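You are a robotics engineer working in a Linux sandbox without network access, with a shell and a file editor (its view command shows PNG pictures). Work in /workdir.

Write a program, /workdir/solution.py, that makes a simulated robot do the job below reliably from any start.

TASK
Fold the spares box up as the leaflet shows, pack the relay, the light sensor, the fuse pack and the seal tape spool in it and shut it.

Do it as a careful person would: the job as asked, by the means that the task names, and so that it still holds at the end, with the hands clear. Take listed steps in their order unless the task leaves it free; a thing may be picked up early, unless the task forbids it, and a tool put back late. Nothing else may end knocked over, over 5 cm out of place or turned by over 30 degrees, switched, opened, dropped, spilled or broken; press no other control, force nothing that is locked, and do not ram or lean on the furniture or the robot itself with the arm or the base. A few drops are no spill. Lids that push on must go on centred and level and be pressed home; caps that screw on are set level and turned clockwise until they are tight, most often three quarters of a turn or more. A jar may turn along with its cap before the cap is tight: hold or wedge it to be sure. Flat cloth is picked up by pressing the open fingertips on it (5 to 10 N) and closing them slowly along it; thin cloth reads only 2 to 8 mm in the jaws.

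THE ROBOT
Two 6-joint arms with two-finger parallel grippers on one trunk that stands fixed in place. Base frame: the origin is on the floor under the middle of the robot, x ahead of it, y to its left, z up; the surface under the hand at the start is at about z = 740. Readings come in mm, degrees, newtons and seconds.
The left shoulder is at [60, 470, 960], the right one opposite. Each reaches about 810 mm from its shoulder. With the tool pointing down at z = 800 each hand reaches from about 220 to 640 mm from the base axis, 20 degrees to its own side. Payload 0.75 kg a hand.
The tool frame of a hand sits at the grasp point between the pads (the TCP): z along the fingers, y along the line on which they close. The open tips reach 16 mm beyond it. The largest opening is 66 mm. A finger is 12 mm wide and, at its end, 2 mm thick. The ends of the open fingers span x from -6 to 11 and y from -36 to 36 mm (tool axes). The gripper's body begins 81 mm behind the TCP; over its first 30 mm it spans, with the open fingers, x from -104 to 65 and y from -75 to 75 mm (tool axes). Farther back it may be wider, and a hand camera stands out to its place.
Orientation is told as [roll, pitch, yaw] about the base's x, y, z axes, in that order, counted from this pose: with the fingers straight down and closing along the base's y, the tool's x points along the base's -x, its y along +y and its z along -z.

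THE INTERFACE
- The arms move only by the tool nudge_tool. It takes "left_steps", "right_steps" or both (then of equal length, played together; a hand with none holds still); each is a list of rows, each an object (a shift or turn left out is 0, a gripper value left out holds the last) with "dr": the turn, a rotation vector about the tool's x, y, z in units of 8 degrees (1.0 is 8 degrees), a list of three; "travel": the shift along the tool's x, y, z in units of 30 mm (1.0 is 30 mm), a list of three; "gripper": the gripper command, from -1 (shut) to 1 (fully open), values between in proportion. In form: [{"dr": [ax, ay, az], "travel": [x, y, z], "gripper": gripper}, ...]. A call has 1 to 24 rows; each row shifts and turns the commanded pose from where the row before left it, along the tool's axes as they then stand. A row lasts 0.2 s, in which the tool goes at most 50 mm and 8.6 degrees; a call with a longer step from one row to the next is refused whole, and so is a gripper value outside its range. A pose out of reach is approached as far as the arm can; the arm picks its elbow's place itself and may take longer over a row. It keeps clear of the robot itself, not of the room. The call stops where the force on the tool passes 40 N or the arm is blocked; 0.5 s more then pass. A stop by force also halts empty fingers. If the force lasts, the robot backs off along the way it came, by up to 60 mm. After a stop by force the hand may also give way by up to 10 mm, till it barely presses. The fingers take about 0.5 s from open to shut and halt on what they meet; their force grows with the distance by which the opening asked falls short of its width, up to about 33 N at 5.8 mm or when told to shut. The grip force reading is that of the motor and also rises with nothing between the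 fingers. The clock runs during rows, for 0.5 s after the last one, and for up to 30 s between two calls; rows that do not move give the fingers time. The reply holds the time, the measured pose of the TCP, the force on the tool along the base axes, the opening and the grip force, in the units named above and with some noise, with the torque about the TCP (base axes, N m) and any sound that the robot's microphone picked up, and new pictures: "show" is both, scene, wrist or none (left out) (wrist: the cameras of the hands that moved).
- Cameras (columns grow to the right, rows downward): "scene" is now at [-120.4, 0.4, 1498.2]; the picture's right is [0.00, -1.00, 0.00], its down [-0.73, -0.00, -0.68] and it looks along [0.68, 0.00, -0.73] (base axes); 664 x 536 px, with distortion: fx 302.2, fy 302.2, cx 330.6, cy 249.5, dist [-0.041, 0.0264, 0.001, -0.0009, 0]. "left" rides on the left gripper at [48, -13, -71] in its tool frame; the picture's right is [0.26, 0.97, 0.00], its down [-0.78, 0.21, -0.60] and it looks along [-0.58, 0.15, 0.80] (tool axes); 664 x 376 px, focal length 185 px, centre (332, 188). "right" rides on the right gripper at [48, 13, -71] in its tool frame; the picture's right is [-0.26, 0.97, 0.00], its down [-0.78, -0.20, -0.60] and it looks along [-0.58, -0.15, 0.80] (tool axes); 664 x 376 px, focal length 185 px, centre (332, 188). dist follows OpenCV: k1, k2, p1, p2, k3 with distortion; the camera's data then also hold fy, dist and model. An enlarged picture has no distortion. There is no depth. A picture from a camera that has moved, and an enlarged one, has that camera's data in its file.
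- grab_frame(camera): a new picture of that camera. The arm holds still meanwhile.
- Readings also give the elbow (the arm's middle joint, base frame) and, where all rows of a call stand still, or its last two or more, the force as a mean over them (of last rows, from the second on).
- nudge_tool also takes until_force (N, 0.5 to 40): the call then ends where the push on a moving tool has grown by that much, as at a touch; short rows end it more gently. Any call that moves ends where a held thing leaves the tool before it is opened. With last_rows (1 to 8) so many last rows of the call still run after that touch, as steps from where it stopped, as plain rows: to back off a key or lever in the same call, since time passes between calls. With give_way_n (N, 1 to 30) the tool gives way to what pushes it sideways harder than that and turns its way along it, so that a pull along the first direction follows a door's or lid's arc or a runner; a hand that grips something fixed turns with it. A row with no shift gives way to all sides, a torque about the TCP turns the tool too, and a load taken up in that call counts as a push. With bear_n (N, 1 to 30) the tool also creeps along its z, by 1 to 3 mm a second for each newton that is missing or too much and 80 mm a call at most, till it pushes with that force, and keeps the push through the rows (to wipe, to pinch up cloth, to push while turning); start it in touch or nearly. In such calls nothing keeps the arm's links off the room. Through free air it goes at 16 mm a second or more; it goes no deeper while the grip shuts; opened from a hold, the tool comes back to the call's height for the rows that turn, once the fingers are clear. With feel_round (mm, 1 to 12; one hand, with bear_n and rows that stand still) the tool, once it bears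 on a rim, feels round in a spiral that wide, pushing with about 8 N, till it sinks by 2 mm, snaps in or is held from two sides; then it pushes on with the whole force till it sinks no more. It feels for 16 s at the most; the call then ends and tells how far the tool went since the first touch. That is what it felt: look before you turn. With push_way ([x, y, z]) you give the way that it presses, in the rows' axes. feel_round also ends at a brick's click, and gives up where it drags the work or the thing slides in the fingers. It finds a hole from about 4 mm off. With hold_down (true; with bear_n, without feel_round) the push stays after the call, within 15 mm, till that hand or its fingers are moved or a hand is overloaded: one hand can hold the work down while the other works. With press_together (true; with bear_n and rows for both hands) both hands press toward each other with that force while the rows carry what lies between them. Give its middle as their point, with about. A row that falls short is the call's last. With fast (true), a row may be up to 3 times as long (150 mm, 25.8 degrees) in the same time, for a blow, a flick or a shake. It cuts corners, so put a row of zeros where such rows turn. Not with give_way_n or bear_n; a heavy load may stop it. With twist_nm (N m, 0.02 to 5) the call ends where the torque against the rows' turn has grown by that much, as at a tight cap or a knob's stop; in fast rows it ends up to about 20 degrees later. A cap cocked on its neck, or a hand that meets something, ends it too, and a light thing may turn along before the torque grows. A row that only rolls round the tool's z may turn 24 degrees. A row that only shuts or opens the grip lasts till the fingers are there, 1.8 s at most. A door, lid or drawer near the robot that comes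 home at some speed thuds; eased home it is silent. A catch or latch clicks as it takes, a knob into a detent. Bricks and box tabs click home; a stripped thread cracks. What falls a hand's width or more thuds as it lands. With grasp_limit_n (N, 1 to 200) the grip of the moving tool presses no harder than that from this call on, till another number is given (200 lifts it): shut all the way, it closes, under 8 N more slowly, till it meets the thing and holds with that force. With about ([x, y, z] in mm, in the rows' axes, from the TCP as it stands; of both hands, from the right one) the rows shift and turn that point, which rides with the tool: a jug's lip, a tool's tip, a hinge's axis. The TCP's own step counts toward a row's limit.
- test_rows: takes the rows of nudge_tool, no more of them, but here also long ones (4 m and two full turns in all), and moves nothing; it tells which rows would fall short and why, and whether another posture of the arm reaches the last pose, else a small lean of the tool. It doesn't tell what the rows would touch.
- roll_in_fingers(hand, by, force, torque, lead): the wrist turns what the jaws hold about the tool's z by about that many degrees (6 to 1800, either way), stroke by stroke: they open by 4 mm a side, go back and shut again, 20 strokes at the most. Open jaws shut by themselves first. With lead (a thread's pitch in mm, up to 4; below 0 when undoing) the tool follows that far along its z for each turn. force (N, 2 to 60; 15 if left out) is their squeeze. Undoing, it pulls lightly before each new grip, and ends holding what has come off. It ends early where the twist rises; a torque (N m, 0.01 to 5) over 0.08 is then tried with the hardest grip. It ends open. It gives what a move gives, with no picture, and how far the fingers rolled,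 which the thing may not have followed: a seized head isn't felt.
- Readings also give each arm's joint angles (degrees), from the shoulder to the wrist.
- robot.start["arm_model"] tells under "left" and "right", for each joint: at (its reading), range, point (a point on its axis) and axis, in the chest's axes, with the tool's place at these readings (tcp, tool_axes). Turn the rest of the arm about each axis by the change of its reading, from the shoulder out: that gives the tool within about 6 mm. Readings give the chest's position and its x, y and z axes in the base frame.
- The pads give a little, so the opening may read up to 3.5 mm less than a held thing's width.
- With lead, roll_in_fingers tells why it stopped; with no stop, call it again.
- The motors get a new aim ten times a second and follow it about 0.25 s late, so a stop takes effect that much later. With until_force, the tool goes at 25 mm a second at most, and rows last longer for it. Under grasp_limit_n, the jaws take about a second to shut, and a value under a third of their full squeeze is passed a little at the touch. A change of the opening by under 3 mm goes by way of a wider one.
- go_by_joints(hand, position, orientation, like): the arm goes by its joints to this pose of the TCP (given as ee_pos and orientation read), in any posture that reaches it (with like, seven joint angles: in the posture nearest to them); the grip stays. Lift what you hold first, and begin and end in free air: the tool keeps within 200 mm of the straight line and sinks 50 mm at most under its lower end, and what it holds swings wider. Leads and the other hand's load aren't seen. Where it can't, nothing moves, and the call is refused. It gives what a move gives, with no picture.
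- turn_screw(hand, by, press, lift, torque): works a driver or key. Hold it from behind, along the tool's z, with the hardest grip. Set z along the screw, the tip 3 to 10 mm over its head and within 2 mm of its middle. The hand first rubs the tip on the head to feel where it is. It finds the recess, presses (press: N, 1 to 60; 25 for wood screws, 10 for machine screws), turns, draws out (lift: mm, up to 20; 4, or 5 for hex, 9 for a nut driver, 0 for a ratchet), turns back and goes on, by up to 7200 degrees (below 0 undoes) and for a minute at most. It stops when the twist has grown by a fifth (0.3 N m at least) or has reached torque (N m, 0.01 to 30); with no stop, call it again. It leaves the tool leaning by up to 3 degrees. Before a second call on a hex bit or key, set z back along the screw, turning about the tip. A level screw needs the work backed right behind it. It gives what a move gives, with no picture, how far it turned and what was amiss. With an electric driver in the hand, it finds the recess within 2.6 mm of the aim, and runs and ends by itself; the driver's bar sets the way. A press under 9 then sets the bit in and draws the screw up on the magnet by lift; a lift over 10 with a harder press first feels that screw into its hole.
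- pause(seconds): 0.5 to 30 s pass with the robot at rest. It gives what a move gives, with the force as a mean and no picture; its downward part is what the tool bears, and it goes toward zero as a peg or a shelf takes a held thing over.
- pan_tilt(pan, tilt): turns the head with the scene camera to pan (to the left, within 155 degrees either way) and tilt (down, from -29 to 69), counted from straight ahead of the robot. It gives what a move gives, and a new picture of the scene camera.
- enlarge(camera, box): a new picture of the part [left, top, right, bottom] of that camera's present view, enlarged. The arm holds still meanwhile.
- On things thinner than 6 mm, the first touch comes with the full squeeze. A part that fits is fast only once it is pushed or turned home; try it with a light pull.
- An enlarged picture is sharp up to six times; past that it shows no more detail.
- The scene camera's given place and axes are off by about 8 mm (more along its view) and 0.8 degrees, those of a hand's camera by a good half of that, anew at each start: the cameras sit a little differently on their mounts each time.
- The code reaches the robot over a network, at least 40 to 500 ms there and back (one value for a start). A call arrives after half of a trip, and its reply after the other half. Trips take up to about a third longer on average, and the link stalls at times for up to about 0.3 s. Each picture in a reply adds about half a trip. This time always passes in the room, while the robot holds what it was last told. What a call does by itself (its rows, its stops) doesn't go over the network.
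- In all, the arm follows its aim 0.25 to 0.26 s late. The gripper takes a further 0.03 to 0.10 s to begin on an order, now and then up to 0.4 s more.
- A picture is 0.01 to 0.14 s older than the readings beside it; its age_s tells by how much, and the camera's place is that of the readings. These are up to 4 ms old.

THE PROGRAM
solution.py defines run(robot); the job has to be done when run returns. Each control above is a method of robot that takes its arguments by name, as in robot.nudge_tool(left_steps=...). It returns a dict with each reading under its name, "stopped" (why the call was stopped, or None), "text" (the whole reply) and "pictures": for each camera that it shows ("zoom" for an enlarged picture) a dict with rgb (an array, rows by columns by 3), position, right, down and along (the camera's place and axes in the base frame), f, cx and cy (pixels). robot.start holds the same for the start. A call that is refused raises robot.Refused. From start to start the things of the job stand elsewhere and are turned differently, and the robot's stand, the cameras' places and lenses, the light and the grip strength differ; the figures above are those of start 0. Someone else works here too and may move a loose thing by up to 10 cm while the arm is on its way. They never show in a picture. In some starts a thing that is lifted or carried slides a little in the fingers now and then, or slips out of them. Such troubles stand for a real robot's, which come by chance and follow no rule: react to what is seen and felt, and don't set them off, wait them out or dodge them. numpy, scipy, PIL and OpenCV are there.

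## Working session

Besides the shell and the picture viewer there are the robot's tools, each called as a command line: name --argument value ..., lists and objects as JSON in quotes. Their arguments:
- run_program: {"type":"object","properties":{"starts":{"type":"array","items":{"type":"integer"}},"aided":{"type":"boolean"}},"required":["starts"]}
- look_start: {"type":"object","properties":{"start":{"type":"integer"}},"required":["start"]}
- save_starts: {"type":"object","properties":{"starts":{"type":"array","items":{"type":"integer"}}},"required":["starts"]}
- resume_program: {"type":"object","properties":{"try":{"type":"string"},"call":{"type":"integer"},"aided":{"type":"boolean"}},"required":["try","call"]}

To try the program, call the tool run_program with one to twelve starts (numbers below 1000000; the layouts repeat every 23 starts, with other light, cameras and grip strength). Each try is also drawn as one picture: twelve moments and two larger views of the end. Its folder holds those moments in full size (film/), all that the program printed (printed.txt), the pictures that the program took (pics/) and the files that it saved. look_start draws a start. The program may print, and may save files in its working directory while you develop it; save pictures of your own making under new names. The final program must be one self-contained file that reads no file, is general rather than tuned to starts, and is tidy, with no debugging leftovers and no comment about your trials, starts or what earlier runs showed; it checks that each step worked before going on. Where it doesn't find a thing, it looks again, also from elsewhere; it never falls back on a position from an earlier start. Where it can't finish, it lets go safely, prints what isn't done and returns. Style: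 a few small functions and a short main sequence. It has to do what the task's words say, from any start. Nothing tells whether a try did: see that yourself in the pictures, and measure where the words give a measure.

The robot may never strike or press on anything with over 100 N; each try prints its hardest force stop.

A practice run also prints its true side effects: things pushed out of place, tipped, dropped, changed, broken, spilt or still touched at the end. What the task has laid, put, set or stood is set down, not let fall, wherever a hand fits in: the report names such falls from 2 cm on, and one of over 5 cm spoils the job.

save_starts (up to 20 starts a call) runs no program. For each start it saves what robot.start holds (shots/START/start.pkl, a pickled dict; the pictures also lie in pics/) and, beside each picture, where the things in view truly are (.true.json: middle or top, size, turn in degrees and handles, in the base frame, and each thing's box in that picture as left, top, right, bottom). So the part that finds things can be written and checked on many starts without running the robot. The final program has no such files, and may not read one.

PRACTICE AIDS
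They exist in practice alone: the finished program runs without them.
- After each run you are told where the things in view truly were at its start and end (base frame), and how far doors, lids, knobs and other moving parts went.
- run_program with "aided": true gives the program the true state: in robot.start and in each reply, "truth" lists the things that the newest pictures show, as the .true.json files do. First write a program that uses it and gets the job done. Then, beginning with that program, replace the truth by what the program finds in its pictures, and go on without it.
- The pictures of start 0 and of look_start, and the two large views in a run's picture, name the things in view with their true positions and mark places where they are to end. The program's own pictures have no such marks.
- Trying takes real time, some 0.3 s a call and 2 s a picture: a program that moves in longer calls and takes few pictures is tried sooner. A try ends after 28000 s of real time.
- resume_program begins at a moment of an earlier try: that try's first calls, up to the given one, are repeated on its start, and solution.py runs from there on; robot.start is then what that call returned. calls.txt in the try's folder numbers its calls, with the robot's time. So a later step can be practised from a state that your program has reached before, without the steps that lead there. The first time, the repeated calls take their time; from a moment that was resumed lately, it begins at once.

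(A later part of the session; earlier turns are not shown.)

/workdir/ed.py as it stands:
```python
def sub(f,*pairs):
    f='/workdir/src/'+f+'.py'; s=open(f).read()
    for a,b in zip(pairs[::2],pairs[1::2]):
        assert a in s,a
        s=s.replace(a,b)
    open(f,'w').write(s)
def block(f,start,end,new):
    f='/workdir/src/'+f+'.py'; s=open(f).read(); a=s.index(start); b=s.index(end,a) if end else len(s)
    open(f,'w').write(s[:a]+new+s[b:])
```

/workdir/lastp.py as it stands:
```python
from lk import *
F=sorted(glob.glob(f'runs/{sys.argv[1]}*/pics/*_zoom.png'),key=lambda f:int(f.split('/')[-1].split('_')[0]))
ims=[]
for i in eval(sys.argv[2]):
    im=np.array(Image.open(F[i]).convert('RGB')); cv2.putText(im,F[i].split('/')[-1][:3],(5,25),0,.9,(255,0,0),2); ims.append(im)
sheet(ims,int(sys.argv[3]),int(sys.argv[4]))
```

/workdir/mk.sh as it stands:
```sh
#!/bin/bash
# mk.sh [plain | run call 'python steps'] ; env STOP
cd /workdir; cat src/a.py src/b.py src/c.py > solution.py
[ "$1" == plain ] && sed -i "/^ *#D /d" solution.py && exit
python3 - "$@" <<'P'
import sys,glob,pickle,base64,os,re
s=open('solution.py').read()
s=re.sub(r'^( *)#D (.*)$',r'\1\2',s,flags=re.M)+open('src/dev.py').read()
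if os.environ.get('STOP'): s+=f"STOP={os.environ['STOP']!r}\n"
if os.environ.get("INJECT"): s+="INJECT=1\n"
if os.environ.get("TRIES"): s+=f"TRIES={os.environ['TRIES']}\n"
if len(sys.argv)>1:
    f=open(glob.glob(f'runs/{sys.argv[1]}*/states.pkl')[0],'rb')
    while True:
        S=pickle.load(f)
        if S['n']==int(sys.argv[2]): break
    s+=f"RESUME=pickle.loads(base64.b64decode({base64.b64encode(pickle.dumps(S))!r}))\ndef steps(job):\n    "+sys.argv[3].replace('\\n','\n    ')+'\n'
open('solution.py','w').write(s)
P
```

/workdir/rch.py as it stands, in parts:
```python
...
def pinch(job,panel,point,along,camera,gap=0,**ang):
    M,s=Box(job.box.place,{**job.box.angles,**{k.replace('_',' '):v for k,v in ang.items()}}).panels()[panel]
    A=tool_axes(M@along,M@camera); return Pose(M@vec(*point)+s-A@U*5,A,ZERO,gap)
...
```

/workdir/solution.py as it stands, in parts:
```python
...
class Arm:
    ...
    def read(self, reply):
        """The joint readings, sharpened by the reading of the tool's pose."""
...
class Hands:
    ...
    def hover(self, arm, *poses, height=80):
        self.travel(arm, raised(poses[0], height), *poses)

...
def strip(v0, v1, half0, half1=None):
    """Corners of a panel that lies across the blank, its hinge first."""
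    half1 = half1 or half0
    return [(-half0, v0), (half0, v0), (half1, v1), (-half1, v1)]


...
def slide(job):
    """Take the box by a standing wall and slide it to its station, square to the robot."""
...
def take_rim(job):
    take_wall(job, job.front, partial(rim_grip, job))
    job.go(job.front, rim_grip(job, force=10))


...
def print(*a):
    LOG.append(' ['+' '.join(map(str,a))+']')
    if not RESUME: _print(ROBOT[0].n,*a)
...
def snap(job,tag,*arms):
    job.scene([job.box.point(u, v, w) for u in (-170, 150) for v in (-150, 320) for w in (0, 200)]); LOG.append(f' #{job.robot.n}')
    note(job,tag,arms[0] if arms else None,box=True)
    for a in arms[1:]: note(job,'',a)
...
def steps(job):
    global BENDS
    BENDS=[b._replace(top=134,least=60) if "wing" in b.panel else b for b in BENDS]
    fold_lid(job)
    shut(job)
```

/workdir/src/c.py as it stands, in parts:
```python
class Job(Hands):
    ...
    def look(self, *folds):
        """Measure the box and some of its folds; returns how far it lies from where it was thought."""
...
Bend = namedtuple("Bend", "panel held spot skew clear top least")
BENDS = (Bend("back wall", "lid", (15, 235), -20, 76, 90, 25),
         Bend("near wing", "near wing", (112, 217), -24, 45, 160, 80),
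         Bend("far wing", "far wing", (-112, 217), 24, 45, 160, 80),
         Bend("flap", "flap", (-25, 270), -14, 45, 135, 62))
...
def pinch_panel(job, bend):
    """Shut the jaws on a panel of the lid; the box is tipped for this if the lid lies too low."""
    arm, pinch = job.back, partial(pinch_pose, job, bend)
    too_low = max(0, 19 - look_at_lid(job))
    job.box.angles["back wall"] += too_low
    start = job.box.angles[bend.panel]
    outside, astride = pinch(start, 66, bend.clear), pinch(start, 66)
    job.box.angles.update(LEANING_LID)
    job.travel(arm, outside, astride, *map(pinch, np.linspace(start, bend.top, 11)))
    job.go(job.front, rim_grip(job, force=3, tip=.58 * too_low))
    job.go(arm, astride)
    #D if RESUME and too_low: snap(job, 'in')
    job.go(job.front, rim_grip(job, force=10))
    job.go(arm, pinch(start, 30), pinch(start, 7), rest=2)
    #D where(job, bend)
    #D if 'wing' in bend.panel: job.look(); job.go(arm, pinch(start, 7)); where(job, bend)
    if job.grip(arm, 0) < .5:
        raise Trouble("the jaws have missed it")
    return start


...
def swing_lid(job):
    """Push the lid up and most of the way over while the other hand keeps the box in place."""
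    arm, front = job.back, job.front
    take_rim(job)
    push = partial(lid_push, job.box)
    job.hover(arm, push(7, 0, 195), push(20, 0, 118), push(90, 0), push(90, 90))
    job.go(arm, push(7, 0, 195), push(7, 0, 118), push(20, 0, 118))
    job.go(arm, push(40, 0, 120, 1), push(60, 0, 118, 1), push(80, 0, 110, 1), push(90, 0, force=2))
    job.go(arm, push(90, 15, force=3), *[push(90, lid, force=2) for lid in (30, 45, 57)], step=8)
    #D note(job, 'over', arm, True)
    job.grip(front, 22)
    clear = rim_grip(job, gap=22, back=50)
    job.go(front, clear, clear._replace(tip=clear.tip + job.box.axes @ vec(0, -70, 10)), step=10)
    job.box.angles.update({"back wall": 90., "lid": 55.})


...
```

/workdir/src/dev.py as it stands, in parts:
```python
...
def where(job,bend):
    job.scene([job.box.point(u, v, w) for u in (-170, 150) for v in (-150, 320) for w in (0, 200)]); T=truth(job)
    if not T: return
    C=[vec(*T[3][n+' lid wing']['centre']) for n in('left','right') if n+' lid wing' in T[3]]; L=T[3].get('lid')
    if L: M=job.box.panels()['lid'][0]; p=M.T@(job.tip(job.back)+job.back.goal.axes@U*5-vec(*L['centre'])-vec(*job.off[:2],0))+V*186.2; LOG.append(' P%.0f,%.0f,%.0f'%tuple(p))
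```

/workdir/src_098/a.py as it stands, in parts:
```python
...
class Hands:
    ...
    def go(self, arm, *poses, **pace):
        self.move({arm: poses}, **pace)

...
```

View /workdir/start0/pics/000_scene.png

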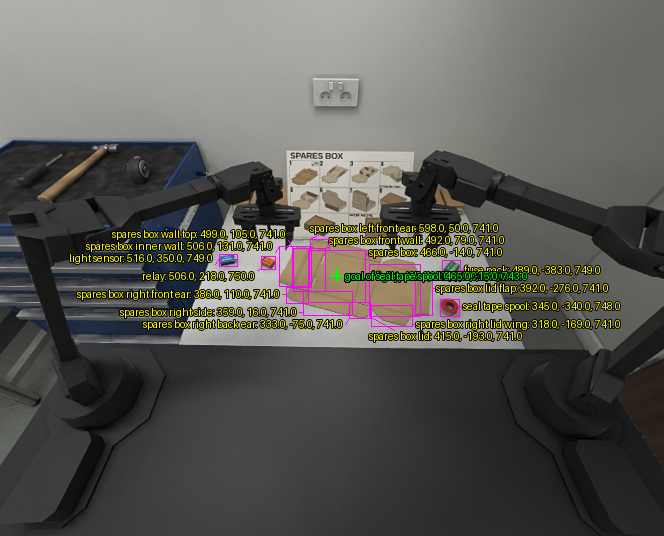

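```bash
cd /workdir && python3 - <<'P'
from ed import *
sub('c',
'(15, 235), -20, 76, 90, 25)','(15, 235), -20, 76, 95, 25)',
'(112, 217), -24, 45, 160, 80)','(113, 217), -24, 45, 160, 83)',
'(-112, 217), 24, 45, 160, 80)','(-116, 217), 24, 45, 160, 83)',
"    #D if 'wing' in bend.panel: job.look(); job.go(arm, pinch(start, 7)); where(job, bend)\n","",
'for lid in (30, 45, 57)]','for lid in (30, 42, 50)]',
'"lid": 55.}','"lid": 48.}',
)
P
cat mock.py | head -60; SL=52,38 python3 mock.py "[0,3,18]" | tail -12; TRIES=2 ./mk.sh 100_start20 351 'fold_lid(job)\nshut(job)'
```

```text
import sys,pickle,traceback,copy,types
src=''.join(open(f'src/{k}.py').read() for k in 'abc'); exec(src)
np.set_printoptions(precision=0,suppress=True,linewidth=200)
Arm.GIVE=Arm.GIVE*0; Arm.lag=lambda s,q:np.zeros(6)
HASH=[0]
import atexit; atexit.register(lambda:sys.stdout.write(f'hash {HASH[0]:.3f}\n'))
EDGES=pickle.load(open('edges.pkl','rb')); import os; FLIP=int(os.environ.get('FLIP',0)); SIDE=int(os.environ.get('SIDE',0))
def body(a,q,gap):
    P,_,p,R=a.chain(q); g=gap/2
    S=[(5,s*(g+1),0,0) for s in(1,-1)]+[(x,s*(g+10),-51,10) for s in(1,-1) for x in(-8,14)]+[(0,y,-112,16) for y in(-59,-30,0,30,59)]+[(-83,0,-116,22),(-50,0,-135,15),(48,-13*a.side,-90,12),(0,0,-150,32),(0,0,-190,30)]
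    S=np.array(S,float); C=p+S[:,:3]@R.T
    return np.r_[C,[P[3]+(P[2]-P[3])*t for t in(0,.2,.4)]],np.r_[S[:,3],35,30,30]
class Fake:
    class Refused(Exception): pass
    def __init__(s):
        s.A={'left':Arm('left',1),'right':Arm('right',-1)}; s.q={h:a.postures(a.rest)[0] for h,a in s.A.items()}; s.cmd={h:a.chain(s.q[h])[2:] for h,a in s.A.items()}
        s.gap={h:66 for h in s.A}; s.t=0; s.seen=set(); s.start=s.rd(); s.what=''; s.out=[]; s.n=0
    def rd(s):
        r=dict(t=s.t,stopped=None,text='click',pictures={'scene':None})
        for h,a in s.A.items():
            p,R=a.chain(s.q[h])[2:]; r.update({h+'_ee_pos':p-R@a.TIP,h+'_orientation':Rotation.from_matrix(R@a.UPRIGHT).as_euler('xyz',degrees=True),h+'_joint angles':np.insert(s.q[h]*a.signs,2,0),h+'_contact_force':np.zeros(3),h+'_finger_gap':max(s.gap[h],20)})
        return r
    def warn(s,k,t):
        if (s.what,k) not in s.seen: s.out.append(f'[{s.what}: {k} {t}]')
        s.seen.add((s.what,k))
    def check(s):
        HASH[0]+=float(np.abs(s.q['left']).sum()*1.3+np.abs(s.q['right']).sum()+s.gap['left']+2*s.gap['right'])
        Bd={h:body(a,s.q[h],s.gap[h]) for h,a in s.A.items()}
        for h in s.A:
            C,r=Bd[h]
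            if (C[2:,2]-r[2:]).min()<744: s.warn(h+' table',int((C[2:,2]-r[2:]).min()))
            m=(C[:,2]-r<835)&(C[:,0]-r<200)
            if m.any(): s.warn(h+' platform',C[m][0])
            dx=0 if E0<245 else E0-205
            m=(C[:,0]+r>618+dx+(C[:,2]-740)*.25)&(abs(C[:,1]-E1+460)-r<213)&(C[:,2]-r<1040)
            if m.any(): s.warn(h+' far',C[m][0])
            for nm,lo,hi in(('cab',(440+dx,E1+90,0),(2000,2000,972)),('handle',(478+dx,E1+33,866),(900,E1+90,894))):
                d=np.linalg.norm(C-np.clip(C,lo,hi),axis=1)-r
                if d.min()<5: s.warn(nm,(int(d.min()),int(d.argmin()),[src.split(chr(10))[f.lineno-1].strip()[:30] for f in traceback.extract_stack() if f.filename=='<string>'][-4:-2]))
        d=np.linalg.norm(Bd['left'][0][:,None]-Bd['right'][0],axis=2)-Bd['left'][1][:,None]-Bd['right'][1]
        if d.min()<5: s.warn('hands',(int(d.min()),*map(int,np.unravel_index(d.argmin(),d.shape)),[f.line[:40] if f.line else src.split(chr(10))[f.lineno-1].strip()[:40] for f in traceback.extract_stack() if f.filename=='<string>'][-5:-2]))
    def nudge_tool(s,**k):
        rows={h:k[h+'_steps'] for h in s.A if h+'_steps' in k}; s.n+=1
        for i in range(len(next(iter(rows.values())))):
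            for h in rows:
                a=s.A[h]; w=rows[h][i]; p,R=s.cmd[h]; tr=vec(*w.get('travel',(0,0,0)))*30; dr=vec(*w.get('dr',(0,0,0)))*8
                if norm(tr)>50 or norm(dr)>8.6: s.warn('row',(tr,dr))
                Q=R@turn(dr); s.cmd[h]=(p-R@a.TIP+R@tr+Q@a.TIP,Q); q=a.nearest(Pose(*s.cmd[h]),s.q[h])
                if q is None: s.warn('reach',s.cmd[h][0])
                else: s.q[h]=q
                if 'gripper' in w: s.gap[h]=33*(w['gripper']+1)
            s.t+=.2; s.check()
        s.t+=.8; return s.rd()
    def go_by_joints(s,hand,position,orientation,like):
        a=s.A[hand]; R=Rotation.from_euler('xyz',orientation,degrees=True).as_matrix()@a.UPRIGHT; s.cmd[hand]=(vec(*position)+R@a.TIP,R); q0=s.q[hand]; q=a.nearest(Pose(*s.cmd[hand]),np.delete(like,2)*a.signs); s.n+=1
        Z=[a.chain(q0+(q-q0)*t)[2][2] for t in np.linspace(0,1,21)]
        if min(Z)<min(Z[0],Z[-1],815)-5: s.warn('dip',[int(z-740) for z in (Z[0],min(Z),Z[-1])])
        for t in np.linspace(0,1,9): s.q[hand]=q0+(q-q0)*t; s.check()
        s.t+=4; return s.rd()
    def pause(s,seconds): s.t+=seconds; return s.rd()
0 424 
3 467 ligh25,0r0
18 421 [9, 6]
hash 5883454.706
```

resume_program --try "100_start20" --call 351 --aided true

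```text
start 20: the program ran to its end; ended at 911 s after 178 calls; force stops 0; side effects: none; picture: runs/108_start20/film.png
truly, at the start (base frame, mm): spares box middle [363.0, -19.0, 741.0], turned -146.0 degrees; relay middle [586.0, 224.0, 750.0], turned -136.0 degrees; spares box inside top [364.0, -20.0, 743.0], turned -146.0 degrees; light sensor middle [315.0, 260.0, 749.0], turned -32.0 degrees; fuse pack middle [319.0, -283.0, 749.0], turned -98.0 degrees; seal tape spool middle [363.0, -432.0, 748.0], turned -159.0 degrees; spares box right lid wing middle [385.0, -232.0, 741.0], turned to 0.0 degrees (shut 90.0, open 0.0); spares box right back ear middle [324.0, -159.0, 741.0], turned to 0.0 degrees (shut 90.0, open 0.0); spares box lid middle [466.0, -174.0, 741.0], turned to -0.0 degrees (shut 90.0, open 0.0); spares box back wall middle [416.0, -98.0, 741.0], turned to -0.0 degrees (shut 90.0, open 0.0); spares box right side middle [271.0, -80.0, 741.0], turned to 0.0 degrees (shut 90.0, open 0.0); spares box lid flap middle [514.0, -245.0, 741.0], turned to 0.0 degrees (shut 90.0, open 0.0); spares box wall top middle [295.0, 84.0, 741.0], turned to -0.0 degrees (shut 90.0, open 0.0); spares box front wall middle [310.0, 61.0, 741.0], turned to -0.0 degrees (shut 90.0, open 0.0); spares box inner wall middle [280.0, 107.0, 741.0], turned to 0.0 degrees (shut 90.0, open 0.0); spares box left front ear middle [401.0, 124.0, 741.0], turned to -0.0 degrees (shut 90.0, open 0.0)
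truly, at the end (base frame, mm): spares box middle [421.0, 14.0, 741.0], turned -175.0 degrees; relay middle [419.0, 51.0, 753.0], turned 97.0 degrees; spares box inside top [421.0, 13.0, 743.0], turned -175.0 degrees; light sensor middle [460.0, 38.0, 752.0], turned -86.0 degrees; fuse pack middle [376.0, 28.0, 752.0], turned -88.0 degrees; seal tape spool middle [423.0, -6.0, 751.0], turned -122.0 degrees; spares box wall top middle [414.0, 83.0, 789.0], turned to 93.0 degrees (shut 90.0, open 0.0); spares box front wall middle [414.0, 86.0, 766.0], turned to 89.4 degrees (shut 90.0, open 0.0); spares box right back ear middle [368.0, -59.0, 766.0], turned to 89.9 degrees (shut 90.0, open 0.0); spares box lid flap middle [415.0, 74.0, 768.0], turned to 86.4 degrees (shut 90.0, open 0.0); spares box inner wall middle [415.0, 79.0, 766.0], turned to 86.2 degrees (shut 90.0, open 0.0); spares box back wall middle [427.0, -58.0, 766.0], turned to 87.4 degrees (shut 90.0, open 0.0); spares box lid middle [421.0, 7.0, 789.0], turned to 93.3 degrees (shut 90.0, open 0.0); spares box right lid wing middle [339.0, 3.0, 770.0], turned to 89.3 degrees (shut 90.0, open 0.0); spares box right side middle [334.0, 6.0, 766.0], turned to 89.8 degrees (shut 90.0, open 0.0); spares box left back ear middle [486.0, -48.0, 766.0], turned to 90.0 degrees (shut 90.0, open 0.0)
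truly, parts that move: spares box right lid wing turns from 90 (shut) to 0 (open) degrees: 0 at the start, 0 to 152 on the way, 89.3 at the end; spares box right back ear turns from 90 (shut) to 0 (open) degrees: 0 at the start, 0 to 90.8 on the way, 89.9 at the end; spares box lid turns from 90 (shut) to 0 (open) degrees: -0 at the start, -5.9 to 93.6 on the way, 93.3 at the end; spares box back wall turns from 90 (shut) to 0 (open) degrees: -0 at the start, -1 to 90.5 on the way, 87.4 at the end; spares box right side turns from 90 (shut) to 0 (open) degrees: 0 at the start, 0 to 89.8 on the way, 89.8 at the end; spares box lid flap turns from 90 (shut) to 0 (open) degrees: 0 at the start, -16.9 to 135.5 on the way, 86.4 at the end; spares box wall top turns from 90 (shut) to 0 (open) degrees: -0 at the start, -0 to 94.3 on the way, 93 at the end; spares box front wall turns from 90 (shut) to 0 (open) degrees: -0 at the start, -0 to 90.3 on the way, 89.4 at the end
351 folding back wall:
351 sliding box: ERR[-3.2 -0.3 0.7] |held B-3,1,-1 e1,-1,-2 F1,-1,2 fbe:87 iw:87 nbe:88 |there B-5,0,-1 e0,0,-1 F0,-3,1 |open B-5,1,-1 e-1,2,-1 F0,-2,0 wt:92 |up B-5,1,-1 e0,0,0 F0,-1,-1 moved5 ERR[-2.9 -0.5 1.2] ERR[-2.8 0.1 1.4] lid1,-1 W3,2,-1 W3,-2,-1 iw:89 #373 |in B-3,-2,0 tilt10 P14,236,-8 #380 |top2.0 B-3,-1,0 e-4,2,4 F-1,2,2 bw:89 li:7 ERR[-1.9 -1.1 0.3] bw:42 fbe:90 li:0 wt:90 lid44,-2 =44
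389 folding near wing: ERR[-2.1 -1.1 0.3] ERR[-3.2 -2.8 0.5] lid47,-5 W-2,-1,-4 W-2,-2,-4 P116,217,-1 #408 |top3.3 B-3,-1,0 e-1,2,-1 F2,2,0 bw:32 fl:-17 li:-2 nw:152 ERR[-2.2 -1.1 0.7] fl:-6 li:-1 nw:91 lid38,-6 =94
417 folding far wing:
417 sliding box: ERR[-2.2 -1.1 0.7] |held B-3,1,0 e3,1,-2 F1,1,4 bw:33 iw:92 |there B-6,1,0 e0,1,-1 F1,2,6 |open B-6,1,0 e0,-1,-3 F1,1,0 wt:87 |up B-6,1,0 e-1,-1,0 F0,0,-2 ERR[-2.8 -0.6 0.5] moved5 ERR[-4.2 -1. 1. ] ERR[-3.7 -1.9 0.6] lid42,-8 W-2,0,-5 W-2,-2,-4 bw:35 iw:94 P-114,215,-2 #445 |top4.0 B-3,3,-2 e0,4,-4 F-2,0,1 bw:33 fw:149 fl:-15 li:-6 ERR[-2.6 -0.4 0.7] bw:36 fw:89 fl:-1 li:-2 wt:86 lid40,-6 =90
454 folding flap: ERR[-3.3 -0.9 1. ] ERR[-3.6 -1.8 0.9] lid43,-9 W-1,0,-5 W-1,-2,-3 P-23,270,-1 #473 |top2.0 B-4,0,-1 e-1,2,-1 F1,3,3 bw:31 fl:136 li:1 ERR[-3. -0.4 -0.2] bw:34 fl:78 li:-1 lid39,-4 =76
482 shutting lid:
482 sliding box: ERR[-3. -0.4 -0.2] |held B-3,1,0 e1,1,-2 F1,1,4 iw:96 |there B-2,2,0 e1,1,0 F0,1,1 wt:84 |open B-2,2,0 e1,1,0 F0,1,0 |up B-2,2,0 e1,-2,0 F0,-1,-2 ERR[-3. -0.4 0.1] ERR[-3.7 -0.6 0.3] |over B-4,2,0 e-3,3,2 F7,10,6 bw:90 li:48 nbe:90 ns:89 moved16 |ready B0,0,0 e3,-2,-4 F4,3,2 li:70 |in B-2,2,0 e-4,-6,-5 F2,-5,1 fl:107 |down B-3,5,0 e-1,1,-5 F3,4,4 bw:87 fl:101 li:85 |F e-4,-6,-5 F1,-4,0 |out B-3,5,1 e0,2,-7 F2,1,3 fl:89 li:90 |shut B-3,5,1 e0,1,-5 F2,4,11 li:92 ERR[-4. -4.9 0.6] fl?75/88 lid94,81 =75
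520 pressing lid home: ERR[-3.9 -5. 0.6] |home B-3,-6,-1 e2,-1,-3 F0,-3,27 fl:85 iw:86 wt:94 ERR[-4. -4.9 0.5] fl?75/86 fl:86 lid94,81 =75
529 calls 909 s
```

```bash
cd /workdir && cat > /tmp/steps.txt <<'P'
slide(job)
arm, front = job.back, job.front
take_rim(job)
push = partial(lid_push, job.box)
job.hover(arm, push(7, 0, 195), push(20, 0, 118), push(90, 0), push(90, 90))
job.go(arm, push(7, 0, 195), push(7, 0, 118), push(20, 0, 118))
job.go(arm, push(40, 0, 120, 1), push(60, 0, 118, 1), push(80, 0, 110, 1), push(90, 0, force=2))
snap(job,'a0',arm,front)
for a in 15,25,33,41,49,57:
    job.go(arm, push(90, a, force=2), step=8); snap(job,'a%d'%a,arm,front)
P
TRIES=1 ./mk.sh 108_start20 482 "$(python3 -c "print(open('/tmp/steps.txt').read().strip().replace(chr(10),chr(92)+'n'))")"; tail -15 solution.py | cut -c1-150
```

```text
    C=[vec(*T[3][n+' lid wing']['centre']) for n in('left','right') if n+' lid wing' in T[3]]; L=T[3].get('lid')
    if L: M=job.box.panels()['lid'][0]; p=M.T@(job.tip(job.back)+job.back.goal.axes@U*5-vec(*L['centre'])-vec(*job.off[:2],0))+V*186.2; LOG.append(' P
TRIES=1
RESUME=pickle.loads(base64.b64decode(b'gASVewwAAAAAAAB9lCiMAW6UTeIBjAR3aGF0lIwQc2h1dHRpbmcgdGhlIGxpZJSMA2pvYpR9lCiMB3N0YXRpb26UTakBSwpLHoeUjAp0YWJsZV9
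def steps(job):
    slide(job)
    arm, front = job.back, job.front
    take_rim(job)
    push = partial(lid_push, job.box)
    job.hover(arm, push(7, 0, 195), push(20, 0, 118), push(90, 0), push(90, 90))
    job.go(arm, push(7, 0, 195), push(7, 0, 118), push(20, 0, 118))
    job.go(arm, push(40, 0, 120, 1), push(60, 0, 118, 1), push(80, 0, 110, 1), push(90, 0, force=2))
    snap(job,'a0',arm,front)
    for a in 15,25,33,41,49,57:
        job.go(arm, push(90, a, force=2), step=8); snap(job,'a%d'%a,arm,front)
```

resume_program --try "108_start20" --call 482 --aided true

```text
start 20: the program ran to its end; ended at 840 s after 31 calls; force stops 0; side effects: kit box front is still touched; kit box inner is still touched; kit box lid is still touched; kit box right dust is still touched; kit box right side is still touched; picture: runs/109_start20/film.png
truly, at the start (base frame, mm): spares box middle [363.0, -19.0, 741.0], turned -146.0 degrees; relay middle [586.0, 224.0, 750.0], turned -136.0 degrees; spares box inside top [364.0, -20.0, 743.0], turned -146.0 degrees; light sensor middle [315.0, 260.0, 749.0], turned -32.0 degrees; fuse pack middle [319.0, -283.0, 749.0], turned -98.0 degrees; seal tape spool middle [363.0, -432.0, 748.0], turned -159.0 degrees; spares box right lid wing middle [385.0, -232.0, 741.0], turned to 0.0 degrees (shut 90.0, open 0.0); spares box right back ear middle [324.0, -159.0, 741.0], turned to 0.0 degrees (shut 90.0, open 0.0); spares box lid middle [466.0, -174.0, 741.0], turned to -0.0 degrees (shut 90.0, open 0.0); spares box back wall middle [416.0, -98.0, 741.0], turned to -0.0 degrees (shut 90.0, open 0.0); spares box right side middle [271.0, -80.0, 741.0], turned to 0.0 degrees (shut 90.0, open 0.0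); spares box lid flap middle [514.0, -245.0, 741.0], turned to 0.0 degrees (shut 90.0, open 0.0); spares box wall top middle [295.0, 84.0, 741.0], turned to -0.0 degrees (shut 90.0, open 0.0); spares box front wall middle [310.0, 61.0, 741.0], turned to -0.0 degrees (shut 90.0, open 0.0); spares box inner wall middle [280.0, 107.0, 741.0], turned to 0.0 degrees (shut 90.0, open 0.0); spares box left front ear middle [401.0, 124.0, 741.0], turned to -0.0 degrees (shut 90.0, open 0.0)
truly, at the end (base frame, mm): spares box middle [428.0, 8.0, 741.0], turned -179.0 degrees; relay middle [428.0, 43.0, 753.0], turned 95.0 degrees; spares box inside top [428.0, 6.0, 743.0], turned -179.0 degrees; light sensor middle [469.0, 27.0, 752.0], turned -92.0 degrees; fuse pack middle [385.0, 25.0, 752.0], turned -93.0 degrees; seal tape spool middle [429.0, -15.0, 751.0], turned -126.0 degrees; spares box lid middle [428.0, -10.0, 826.0], turned to 59.2 degrees (shut 90.0, open 0.0); spares box lid flap middle [428.0, 60.0, 848.0], turned to 77.8 degrees (shut 90.0, open 0.0); spares box wall top middle [428.0, 76.0, 790.0], turned to 83.1 degrees (shut 90.0, open 0.0); spares box inner wall middle [428.0, 73.0, 767.0], turned to 97.4 degrees (shut 90.0, open 0.0); spares box front wall middle [428.0, 80.0, 766.0], turned to 89.8 degrees (shut 90.0, open 0.0); spares box right side middle [341.0, 7.0, 766.0], turned to 88.7 degrees (shut 90.0, open 0.0); spares box right lid wing middle [346.0, 2.0, 812.0], turned to 90.0 degrees (shut 90.0, open 0.0); spares box left lid wing middle [511.0, 3.0, 812.0], turned to 88.6 degrees (shut 90.0, open 0.0); spares box back wall middle [429.0, -65.0, 766.0], turned to 87.7 degrees (shut 90.0, open 0.0); spares box left side middle [515.0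, 9.0, 766.0], turned to 89.9 degrees (shut 90.0, open 0.0)
truly, parts that move: spares box right lid wing turns from 90 (shut) to 0 (open) degrees: 0 at the start, 0 to 152 on the way, 90 at the end; spares box right back ear turns from 90 (shut) to 0 (open) degrees: 0 at the start, 0 to 90.1 on the way, 90.1 at the end; spares box lid turns from 90 (shut) to 0 (open) degrees: -0 at the start, -5.9 to 59.2 on the way, 59.2 at the end; spares box back wall turns from 90 (shut) to 0 (open) degrees: -0 at the start, -1 to 90.5 on the way, 87.7 at the end; spares box right side turns from 90 (shut) to 0 (open) degrees: 0 at the start, 0 to 89.6 on the way, 88.7 at the end; spares box lid flap turns from 90 (shut) to 0 (open) degrees: 0 at the start, -16.9 to 135.5 on the way, 77.8 at the end; spares box wall top turns from 90 (shut) to 0 (open) degrees: -0 at the start, -0 to 93.8 on the way, 83.1 at the end; spares box front wall turns from 90 (shut) to 0 (open) degrees: -0 at the start, -0 to 90.3 on the way, 89.8 at the end
482 sliding box: ERR[-3. -0.4 -0.2] |held B-3,1,0 e3,1,-2 F0,-1,4 iw:96 |there B-4,2,0 e1,2,0 F-1,0,0 wt:84 |open B-4,2,0 e1,1,-1 F0,2,1 |up B-4,2,0 e1,-1,0 F0,0,-1 ERR[-3.6 -0.7 -0. ] ERR[-4.4 -1.1 0.4] #501 |a0 B-1,4,-2 e0,-3,2 F3,2,1 bw:90 li:8 nbe:90 ns:89 | e-1,2,3 F0,-3,19 #503 |a15 B-1,4,-2 e-1,0,-1 F2,4,0 li:20 | e-1,2,3 F1,-2,20 #505 |a25 B-1,4,-2 e-1,0,-1 F3,3,-1 li:29 | e-1,2,3 F1,-2,19 #507 |a33 B-1,4,-1 e-1,1,-2 F2,4,0 li:36 | e-1,2,3 F1,-3,19 #509 |a41 B-1,4,-1 e-2,1,-2 F3,4,1 li:43 | e-1,2,3 F1,-3,19 #511 |a49 B-2,3,-1 e-3,4,2 F6,10,5 li:47 | e-2,1,2 F1,-4,20 #513 |a57 B-4,1,1 e-5,5,-1 F2,6,4 bw:88 li:59 | e-2,1,3 F2,-4,20
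513 calls 839 s
```

```bash
cd /workdir && python3 lastp.py 109 "[-6,-5,-4,-3,-2,-1]" 3 500
```

```text
(no output)
```

View /workdir/pics/m.png

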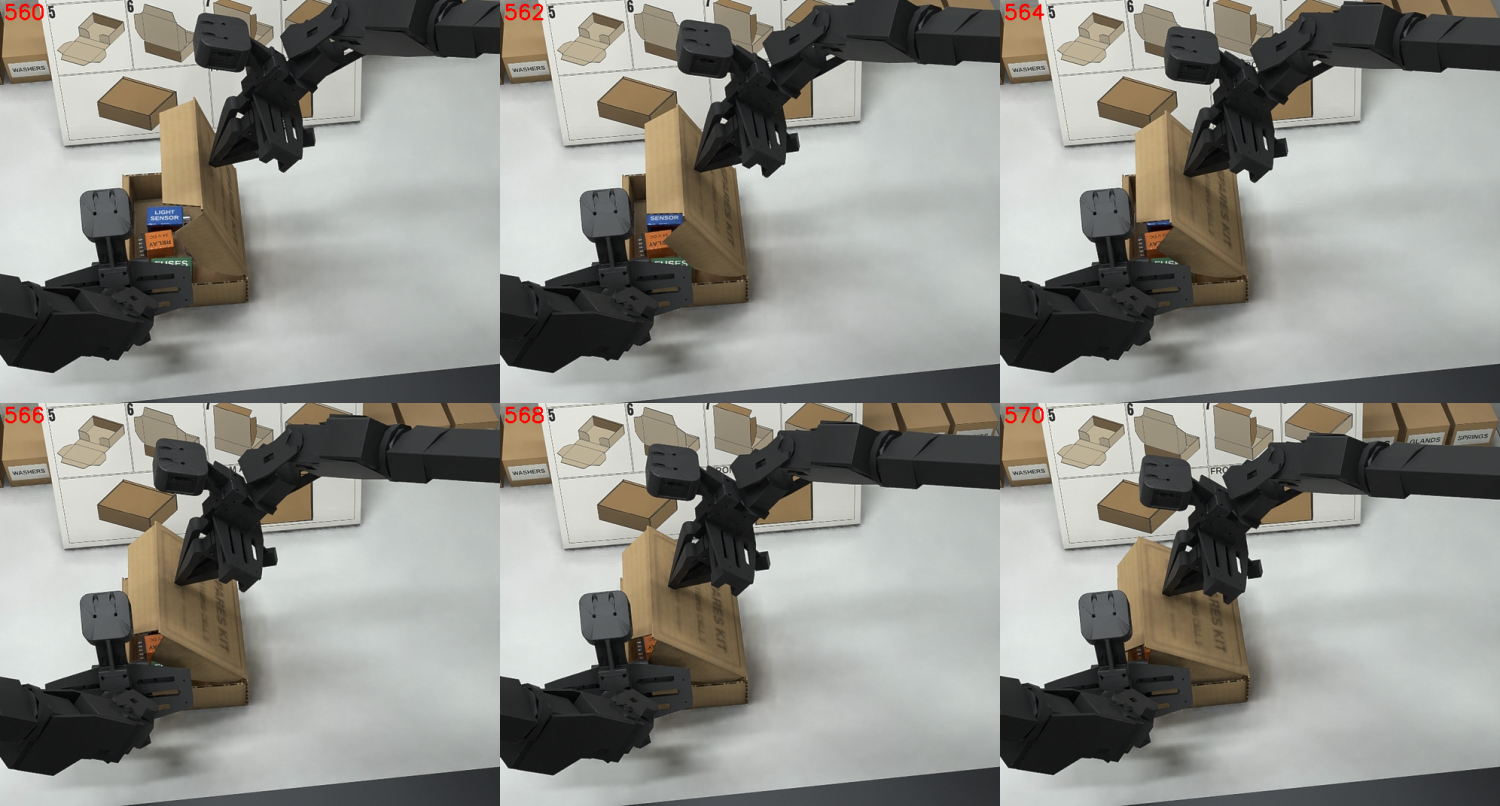

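```bash
cd /workdir && python3 - <<'P'
from ed import *
sub('c','for lid in (30, 42, 50)]','for lid in (30, 45, 57)]','"lid": 48.}','"lid": 55.}')
P
for d in runs/0[789]*; do [ -f $d/log.txt ] && grep -q "|over B" $d/log.txt && echo $(basename $d) $(grep "folding near wing" $d/log.txt | grep -o "nw:[0-9]*" | tail -1) $(grep "folding far wing" $d/log.txt| grep -o "fw:[0-9]*" | tail -1) $(grep -o "nw:[0-9]*" $d/log.txt | tr '\n' ' ' | tail -c 20) $(grep -o "|over B[^|]*" $d/log.txt | head -1 | cut -c1-70); done | tail -45; grep -n "wing" src_098/c.py
```

```text
078_start51 fw:19 nw:97 nw:102 nw:97 |over B-3,2,-1 e-6,7,0 F2,6,3 li:57 nw:102 moved18 bw:88 nw:97
078_start52 fw:22 nw:96 nw:100 nw:96 |over B-2,2,0 e-2,4,-1 F3,6,3 li:58 ns:89 nw:100 moved21 bw:89 nw:96
078_start53 fw:21 nw:97 nw:102 nw:97 |over B-5,2,1 e-4,4,0 F3,6,4 li:57 nw:102 moved21 bw:89 nw:97
078_start54 fw:23 nw:97 nw:102 nw:97 |over B-3,2,1 e-4,4,-1 F5,7,5 li:58 ns:89 nw:102 tilt1 moved19 bw:88 n
078_start55 fw:18 nw:97 nw:106 nw:97 |over B-3,4,-1 e-6,6,0 F3,7,4 li:60 nw:106 moved21 bw:91 li:55 nw:97
078_start59 fw:25 nw:97 nw:102 nw:99 |over B-4,0,1 e-2,3,-1 F4,7,4 iw:92 li:57 ns:89 nw:102 moved27 bw:89 n
081_start56 fw:21 nw:96 nw:101 nw:98 |over B-5,3,0 e-2,4,0 F4,8,4 iw:92 li:58 ns:89 nw:101 moved23 bw:89 nw
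081_start57 fw:21 nw:96 nw:102 nw:96 |over B-4,4,0 e-5,4,-1 F3,6,4 iw:94 li:59 nw:102 moved18 bw:88 nw:96
081_start58 fw:22 nw:98 nw:101 nw:98 |over B-4,1,2 e-3,4,0 F3,6,3 li:57 nw:101 ERR[ 2.2 -0.5 0. ] moved23 b
081_start60 fw:20 nw:98 nw:101 nw:98 |over B-4,4,0 e-4,5,-1 F4,6,5 li:57 nw:101 moved21 bw:90 li:54 nw:98
081_start61 fw:23 nw:98 nw:100 nw:98 |over B-6,2,1 e-2,4,-1 F4,7,4 iw:92 li:56 nw:100 ERR[ 2.3 -0.2 0. ] mo
081_start62 fw:19 nw:98 nw:100 nw:97 |over B-6,2,1 e-3,5,0 F5,9,5 li:57 ns:89 nw:100 moved22 bw:90 li:54 nw
081_start63 nw:97 nw:101 nw:97 |over B-5,2,1 e-4,4,0 F3,7,4 li:57 nw:101 moved26 bw:88 nw:97
081_start73 fw:21 nw:99 nw:102 nw:98 |over B-5,1,0 e-3,4,0 F4,6,4 li:57 nw:102 moved20 bw:88 nw:98
081_start74 fw:21 nw:96 nw:100 nw:98 |over B-5,2,0 e-4,6,-1 F3,6,4 li:58 nw:100 moved21 bw:88 nw:98
081_start75 fw:20 nw:98 nw:101 nw:98 |over B-4,2,1 e-3,5,-1 F4,6,4 li:57 nw:101 moved22 bw:89 nw:98
081_start88 fw:18 nw:97 nw:102 nw:97 |over B-5,3,0 e-3,4,-1 F4,7,4 li:58 nw:102 moved25 bw:91 li:53 nw:97
082_start64 fw:20 nw:95 nw:101 nw:95 |over B-5,1,0 e-5,6,-1 F5,7,4 li:58 nw:101 moved22 bw:87 nw:95
082_start69 fw:21 nw:98 nw:106 nw:98 |over B-2,2,-2 e-5,5,0 F3,8,3 iw:94 li:59 nw:106 tilt1 moved20 bw:91 l
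082_start70 fw:24 nw:96 nw:101 nw:96 |over B-5,0,-1 e-4,5,0 F3,5,3 li:58 ns:89 nw:101 ERR[3.1 0.6 0.7] move
082_start71 fw:23 nw:97 nw:104 nw:97 |over B-3,1,0 e-4,6,0 F4,6,4 li:58 nw:104 tilt1 moved17 bw:88 nw:97
082_start72 fw:20 nw:98 nw:100 nw:98 |over B-7,-1,-1 e-2,2,-2 F4,6,3 li:57 nw:100 moved29 bw:90 nw:98
082_start76 fw:22 nw:97 nw:103 nw:97 |over B-5,2,0 e-5,5,0 F4,7,4 li:57 nw:103 moved21 bw:88 nw:97
082_start77 fw:16 nw:98 nw:101 nw:97 |over B-5,0,2 e-1,3,-1 F5,6,3 li:57 nw:101 ERR[ 2.2 0.3 -0. ] moved27
082_start78 fw:23 nw:96 nw:104 nw:98 |over B-3,2,-1 e-6,6,0 F4,6,4 iw:93 li:60 nw:104 ERR[ 2.1 1.1 -0.4] mo
082_start79 fw:17 nw:98 nw:102 nw:97 |over B-5,3,0 e-2,4,-1 F6,8,5 li:59 nw:102 moved20 bw:90 nw:97
082_start80 fw:20 nw:96 nw:100 nw:98 |over B-6,4,2 e-4,3,0 F4,9,5 li:57 nw:100 moved22 bw:89 nw:98
082_start87 fw:21 nw:96 nw:100 nw:96 |over B-4,0,-1 e-3,4,-1 F3,6,4 li:58 nw:100 moved25 bw:88 nw:96
082_start95 fw:22 nw:99 nw:96 nw:100 |over B-7,-1,0 e-3,3,1 F3,5,4 li:56 nw:100 moved22 bw:90
083_start78 fw:21 nw:97 nw:106 nw:94 |over B-3,4,-1 e-6,6,0 F3,7,4 li:60 ns:89 nw:106 moved25 bw:91 li:54 n
083_start81 fw:22 nw:97 nw:100 nw:97 |over B-5,1,1 e-1,4,-2 F4,6,2 li:57 ns:89 nw:100 moved25 bw:89 nw:97
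083_start82 fw:23 nw:96 nw:102 nw:100 |over B-4,1,1 e-3,4,-1 F4,7,4 li:59 nw:102 moved23 bw:88 nw:100
083_start83 fw:22 0 nw:96 nw:99 nw:96 |over B-6,1,1 e-1,2,-2 F4,6,3 iw:106 li:58 nw:99 moved25 bw:90 li:54 n
083_start84 fw:21 nw:98 nw:101 nw:98 |over B-5,3,0 e-3,5,0 F5,9,4 li:57 nw:101 ERR[ 2.1 -1.3 0.5] moved20 b
083_start85 fw:20 nw:96 nw:100 nw:96 |over B-5,2,1 e-4,6,0 F6,8,5 iw:94 li:58 nw:100 moved29 bw:91 li:54 nw
091_start49 fw:23 nw:97 nw:100 nw:97 |over B-7,-1,0 e-2,3,-1 F4,6,3 li:56 nw:100 moved27 bw:90 li:55 nw:97
091_start56 fw:18 nw:98 nw:102 nw:98 |over B-4,3,0 e-4,5,0 F4,6,4 li:57 ns:89 nw:102 moved17 bw:89 nw:98
091_start57 fw:17 nw:97 nw:105 nw:97 |over B-4,2,0 e-7,5,-1 F4,7,4 li:59 nw:105 moved21 bw:86 li:61 nw:97
091_start64 fw:21 nw:96 nw:100 nw:98 |over B-5,2,-1 e-4,5,-1 F6,10,5 li:57 ns:89 nw:100 moved23 bw:89 nw:98
091_start65 fw:20 nw:97 nw:102 nw:97 |over B-5,3,0 e-3,4,-1 F3,6,3 li:57 nw:102 moved20 bw:88 nw:97
091_start78 fw:21 nw:96 nw:105 nw:98 |over B-3,3,-1 e-6,6,0 F3,6,4 iw:94 li:59 nw:105 moved22 bw:91 li:55 n
091_start81 fw:20 nw:97 nw:100 nw:97 |over B-5,1,1 e-3,4,0 F4,6,4 li:56 nw:100 moved20 bw:90 nw:97
091_start83 fw:21 nw:97 nw:103 nw:97 |over B-2,3,-2 e-5,7,0 F2,6,4 iw:92 li:57 nw:103 moved19 bw:91 li:54 n
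091_start87 fw:22 nw:98 nw:103 nw:98 |over B-3,1,1 e-3,5,-1 F4,7,4 li:57 nw:103 moved19 bw:89 nw:98
091_start88 fw:21 nw:98 nw:102 nw:98 |over B-5,4,0 e-2,4,0 F5,6,4 iw:91 li:56 nw:102 moved21 bw:90 nw:98
205:def holding_pose(job, arm, u, v, tilt, swing, w=3, force=0):
206:    return job.box.pose((u, v, w), slant(tilt, (90 + swing) * job.inward(arm)), push=DOWN * force)
209:def holding_swing(job, arm, spot):
210:    """The room left in the joints by the best swing of a holding hand, and that swing."""
211:    def room(swing):
212:        pose = holding_pose(job, arm, *spot, swing)
215:    swing = max((0, -20, 20, -40, 40), key=room)
216:    return room(swing), swing
221:    pose = partial(holding_pose, job, arm, *spot, holding_swing(job, arm, spot)[1])
363:               holding_swing(job, job.other(fold.arm), fold.spot)[0],
667:    """How far a spare lies from its place, and how far it juts out of the room that wings and flap leave."""
734:    """Lift the lid by a wing, so that it stays a little off the table."""
737:    def wing(angle, gap=0):
743:        job.hover(arm, wing(0, 44), wing(55), height=60)
744:        job.go(arm, wing(0, 44))
746:        job.go(arm, wing(15), wing(30), wing(45), wing(55), step=10, rest=5)
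747:        job.go(arm, wing(40), wing(30), step=10)
765:def swing_lid(job):
828:    """Swing the lid over, tuck its wings and flap in and press it home."""
830:        swing_lid(job)
866:    """Crease the wings and the flap while the table still backs the lid."""
870:        fold_lid_panel(job, Crease(end + " wing", job.back, vec(82 * sign, 205, 0), out=U * sign, width=40, along=-V,
```

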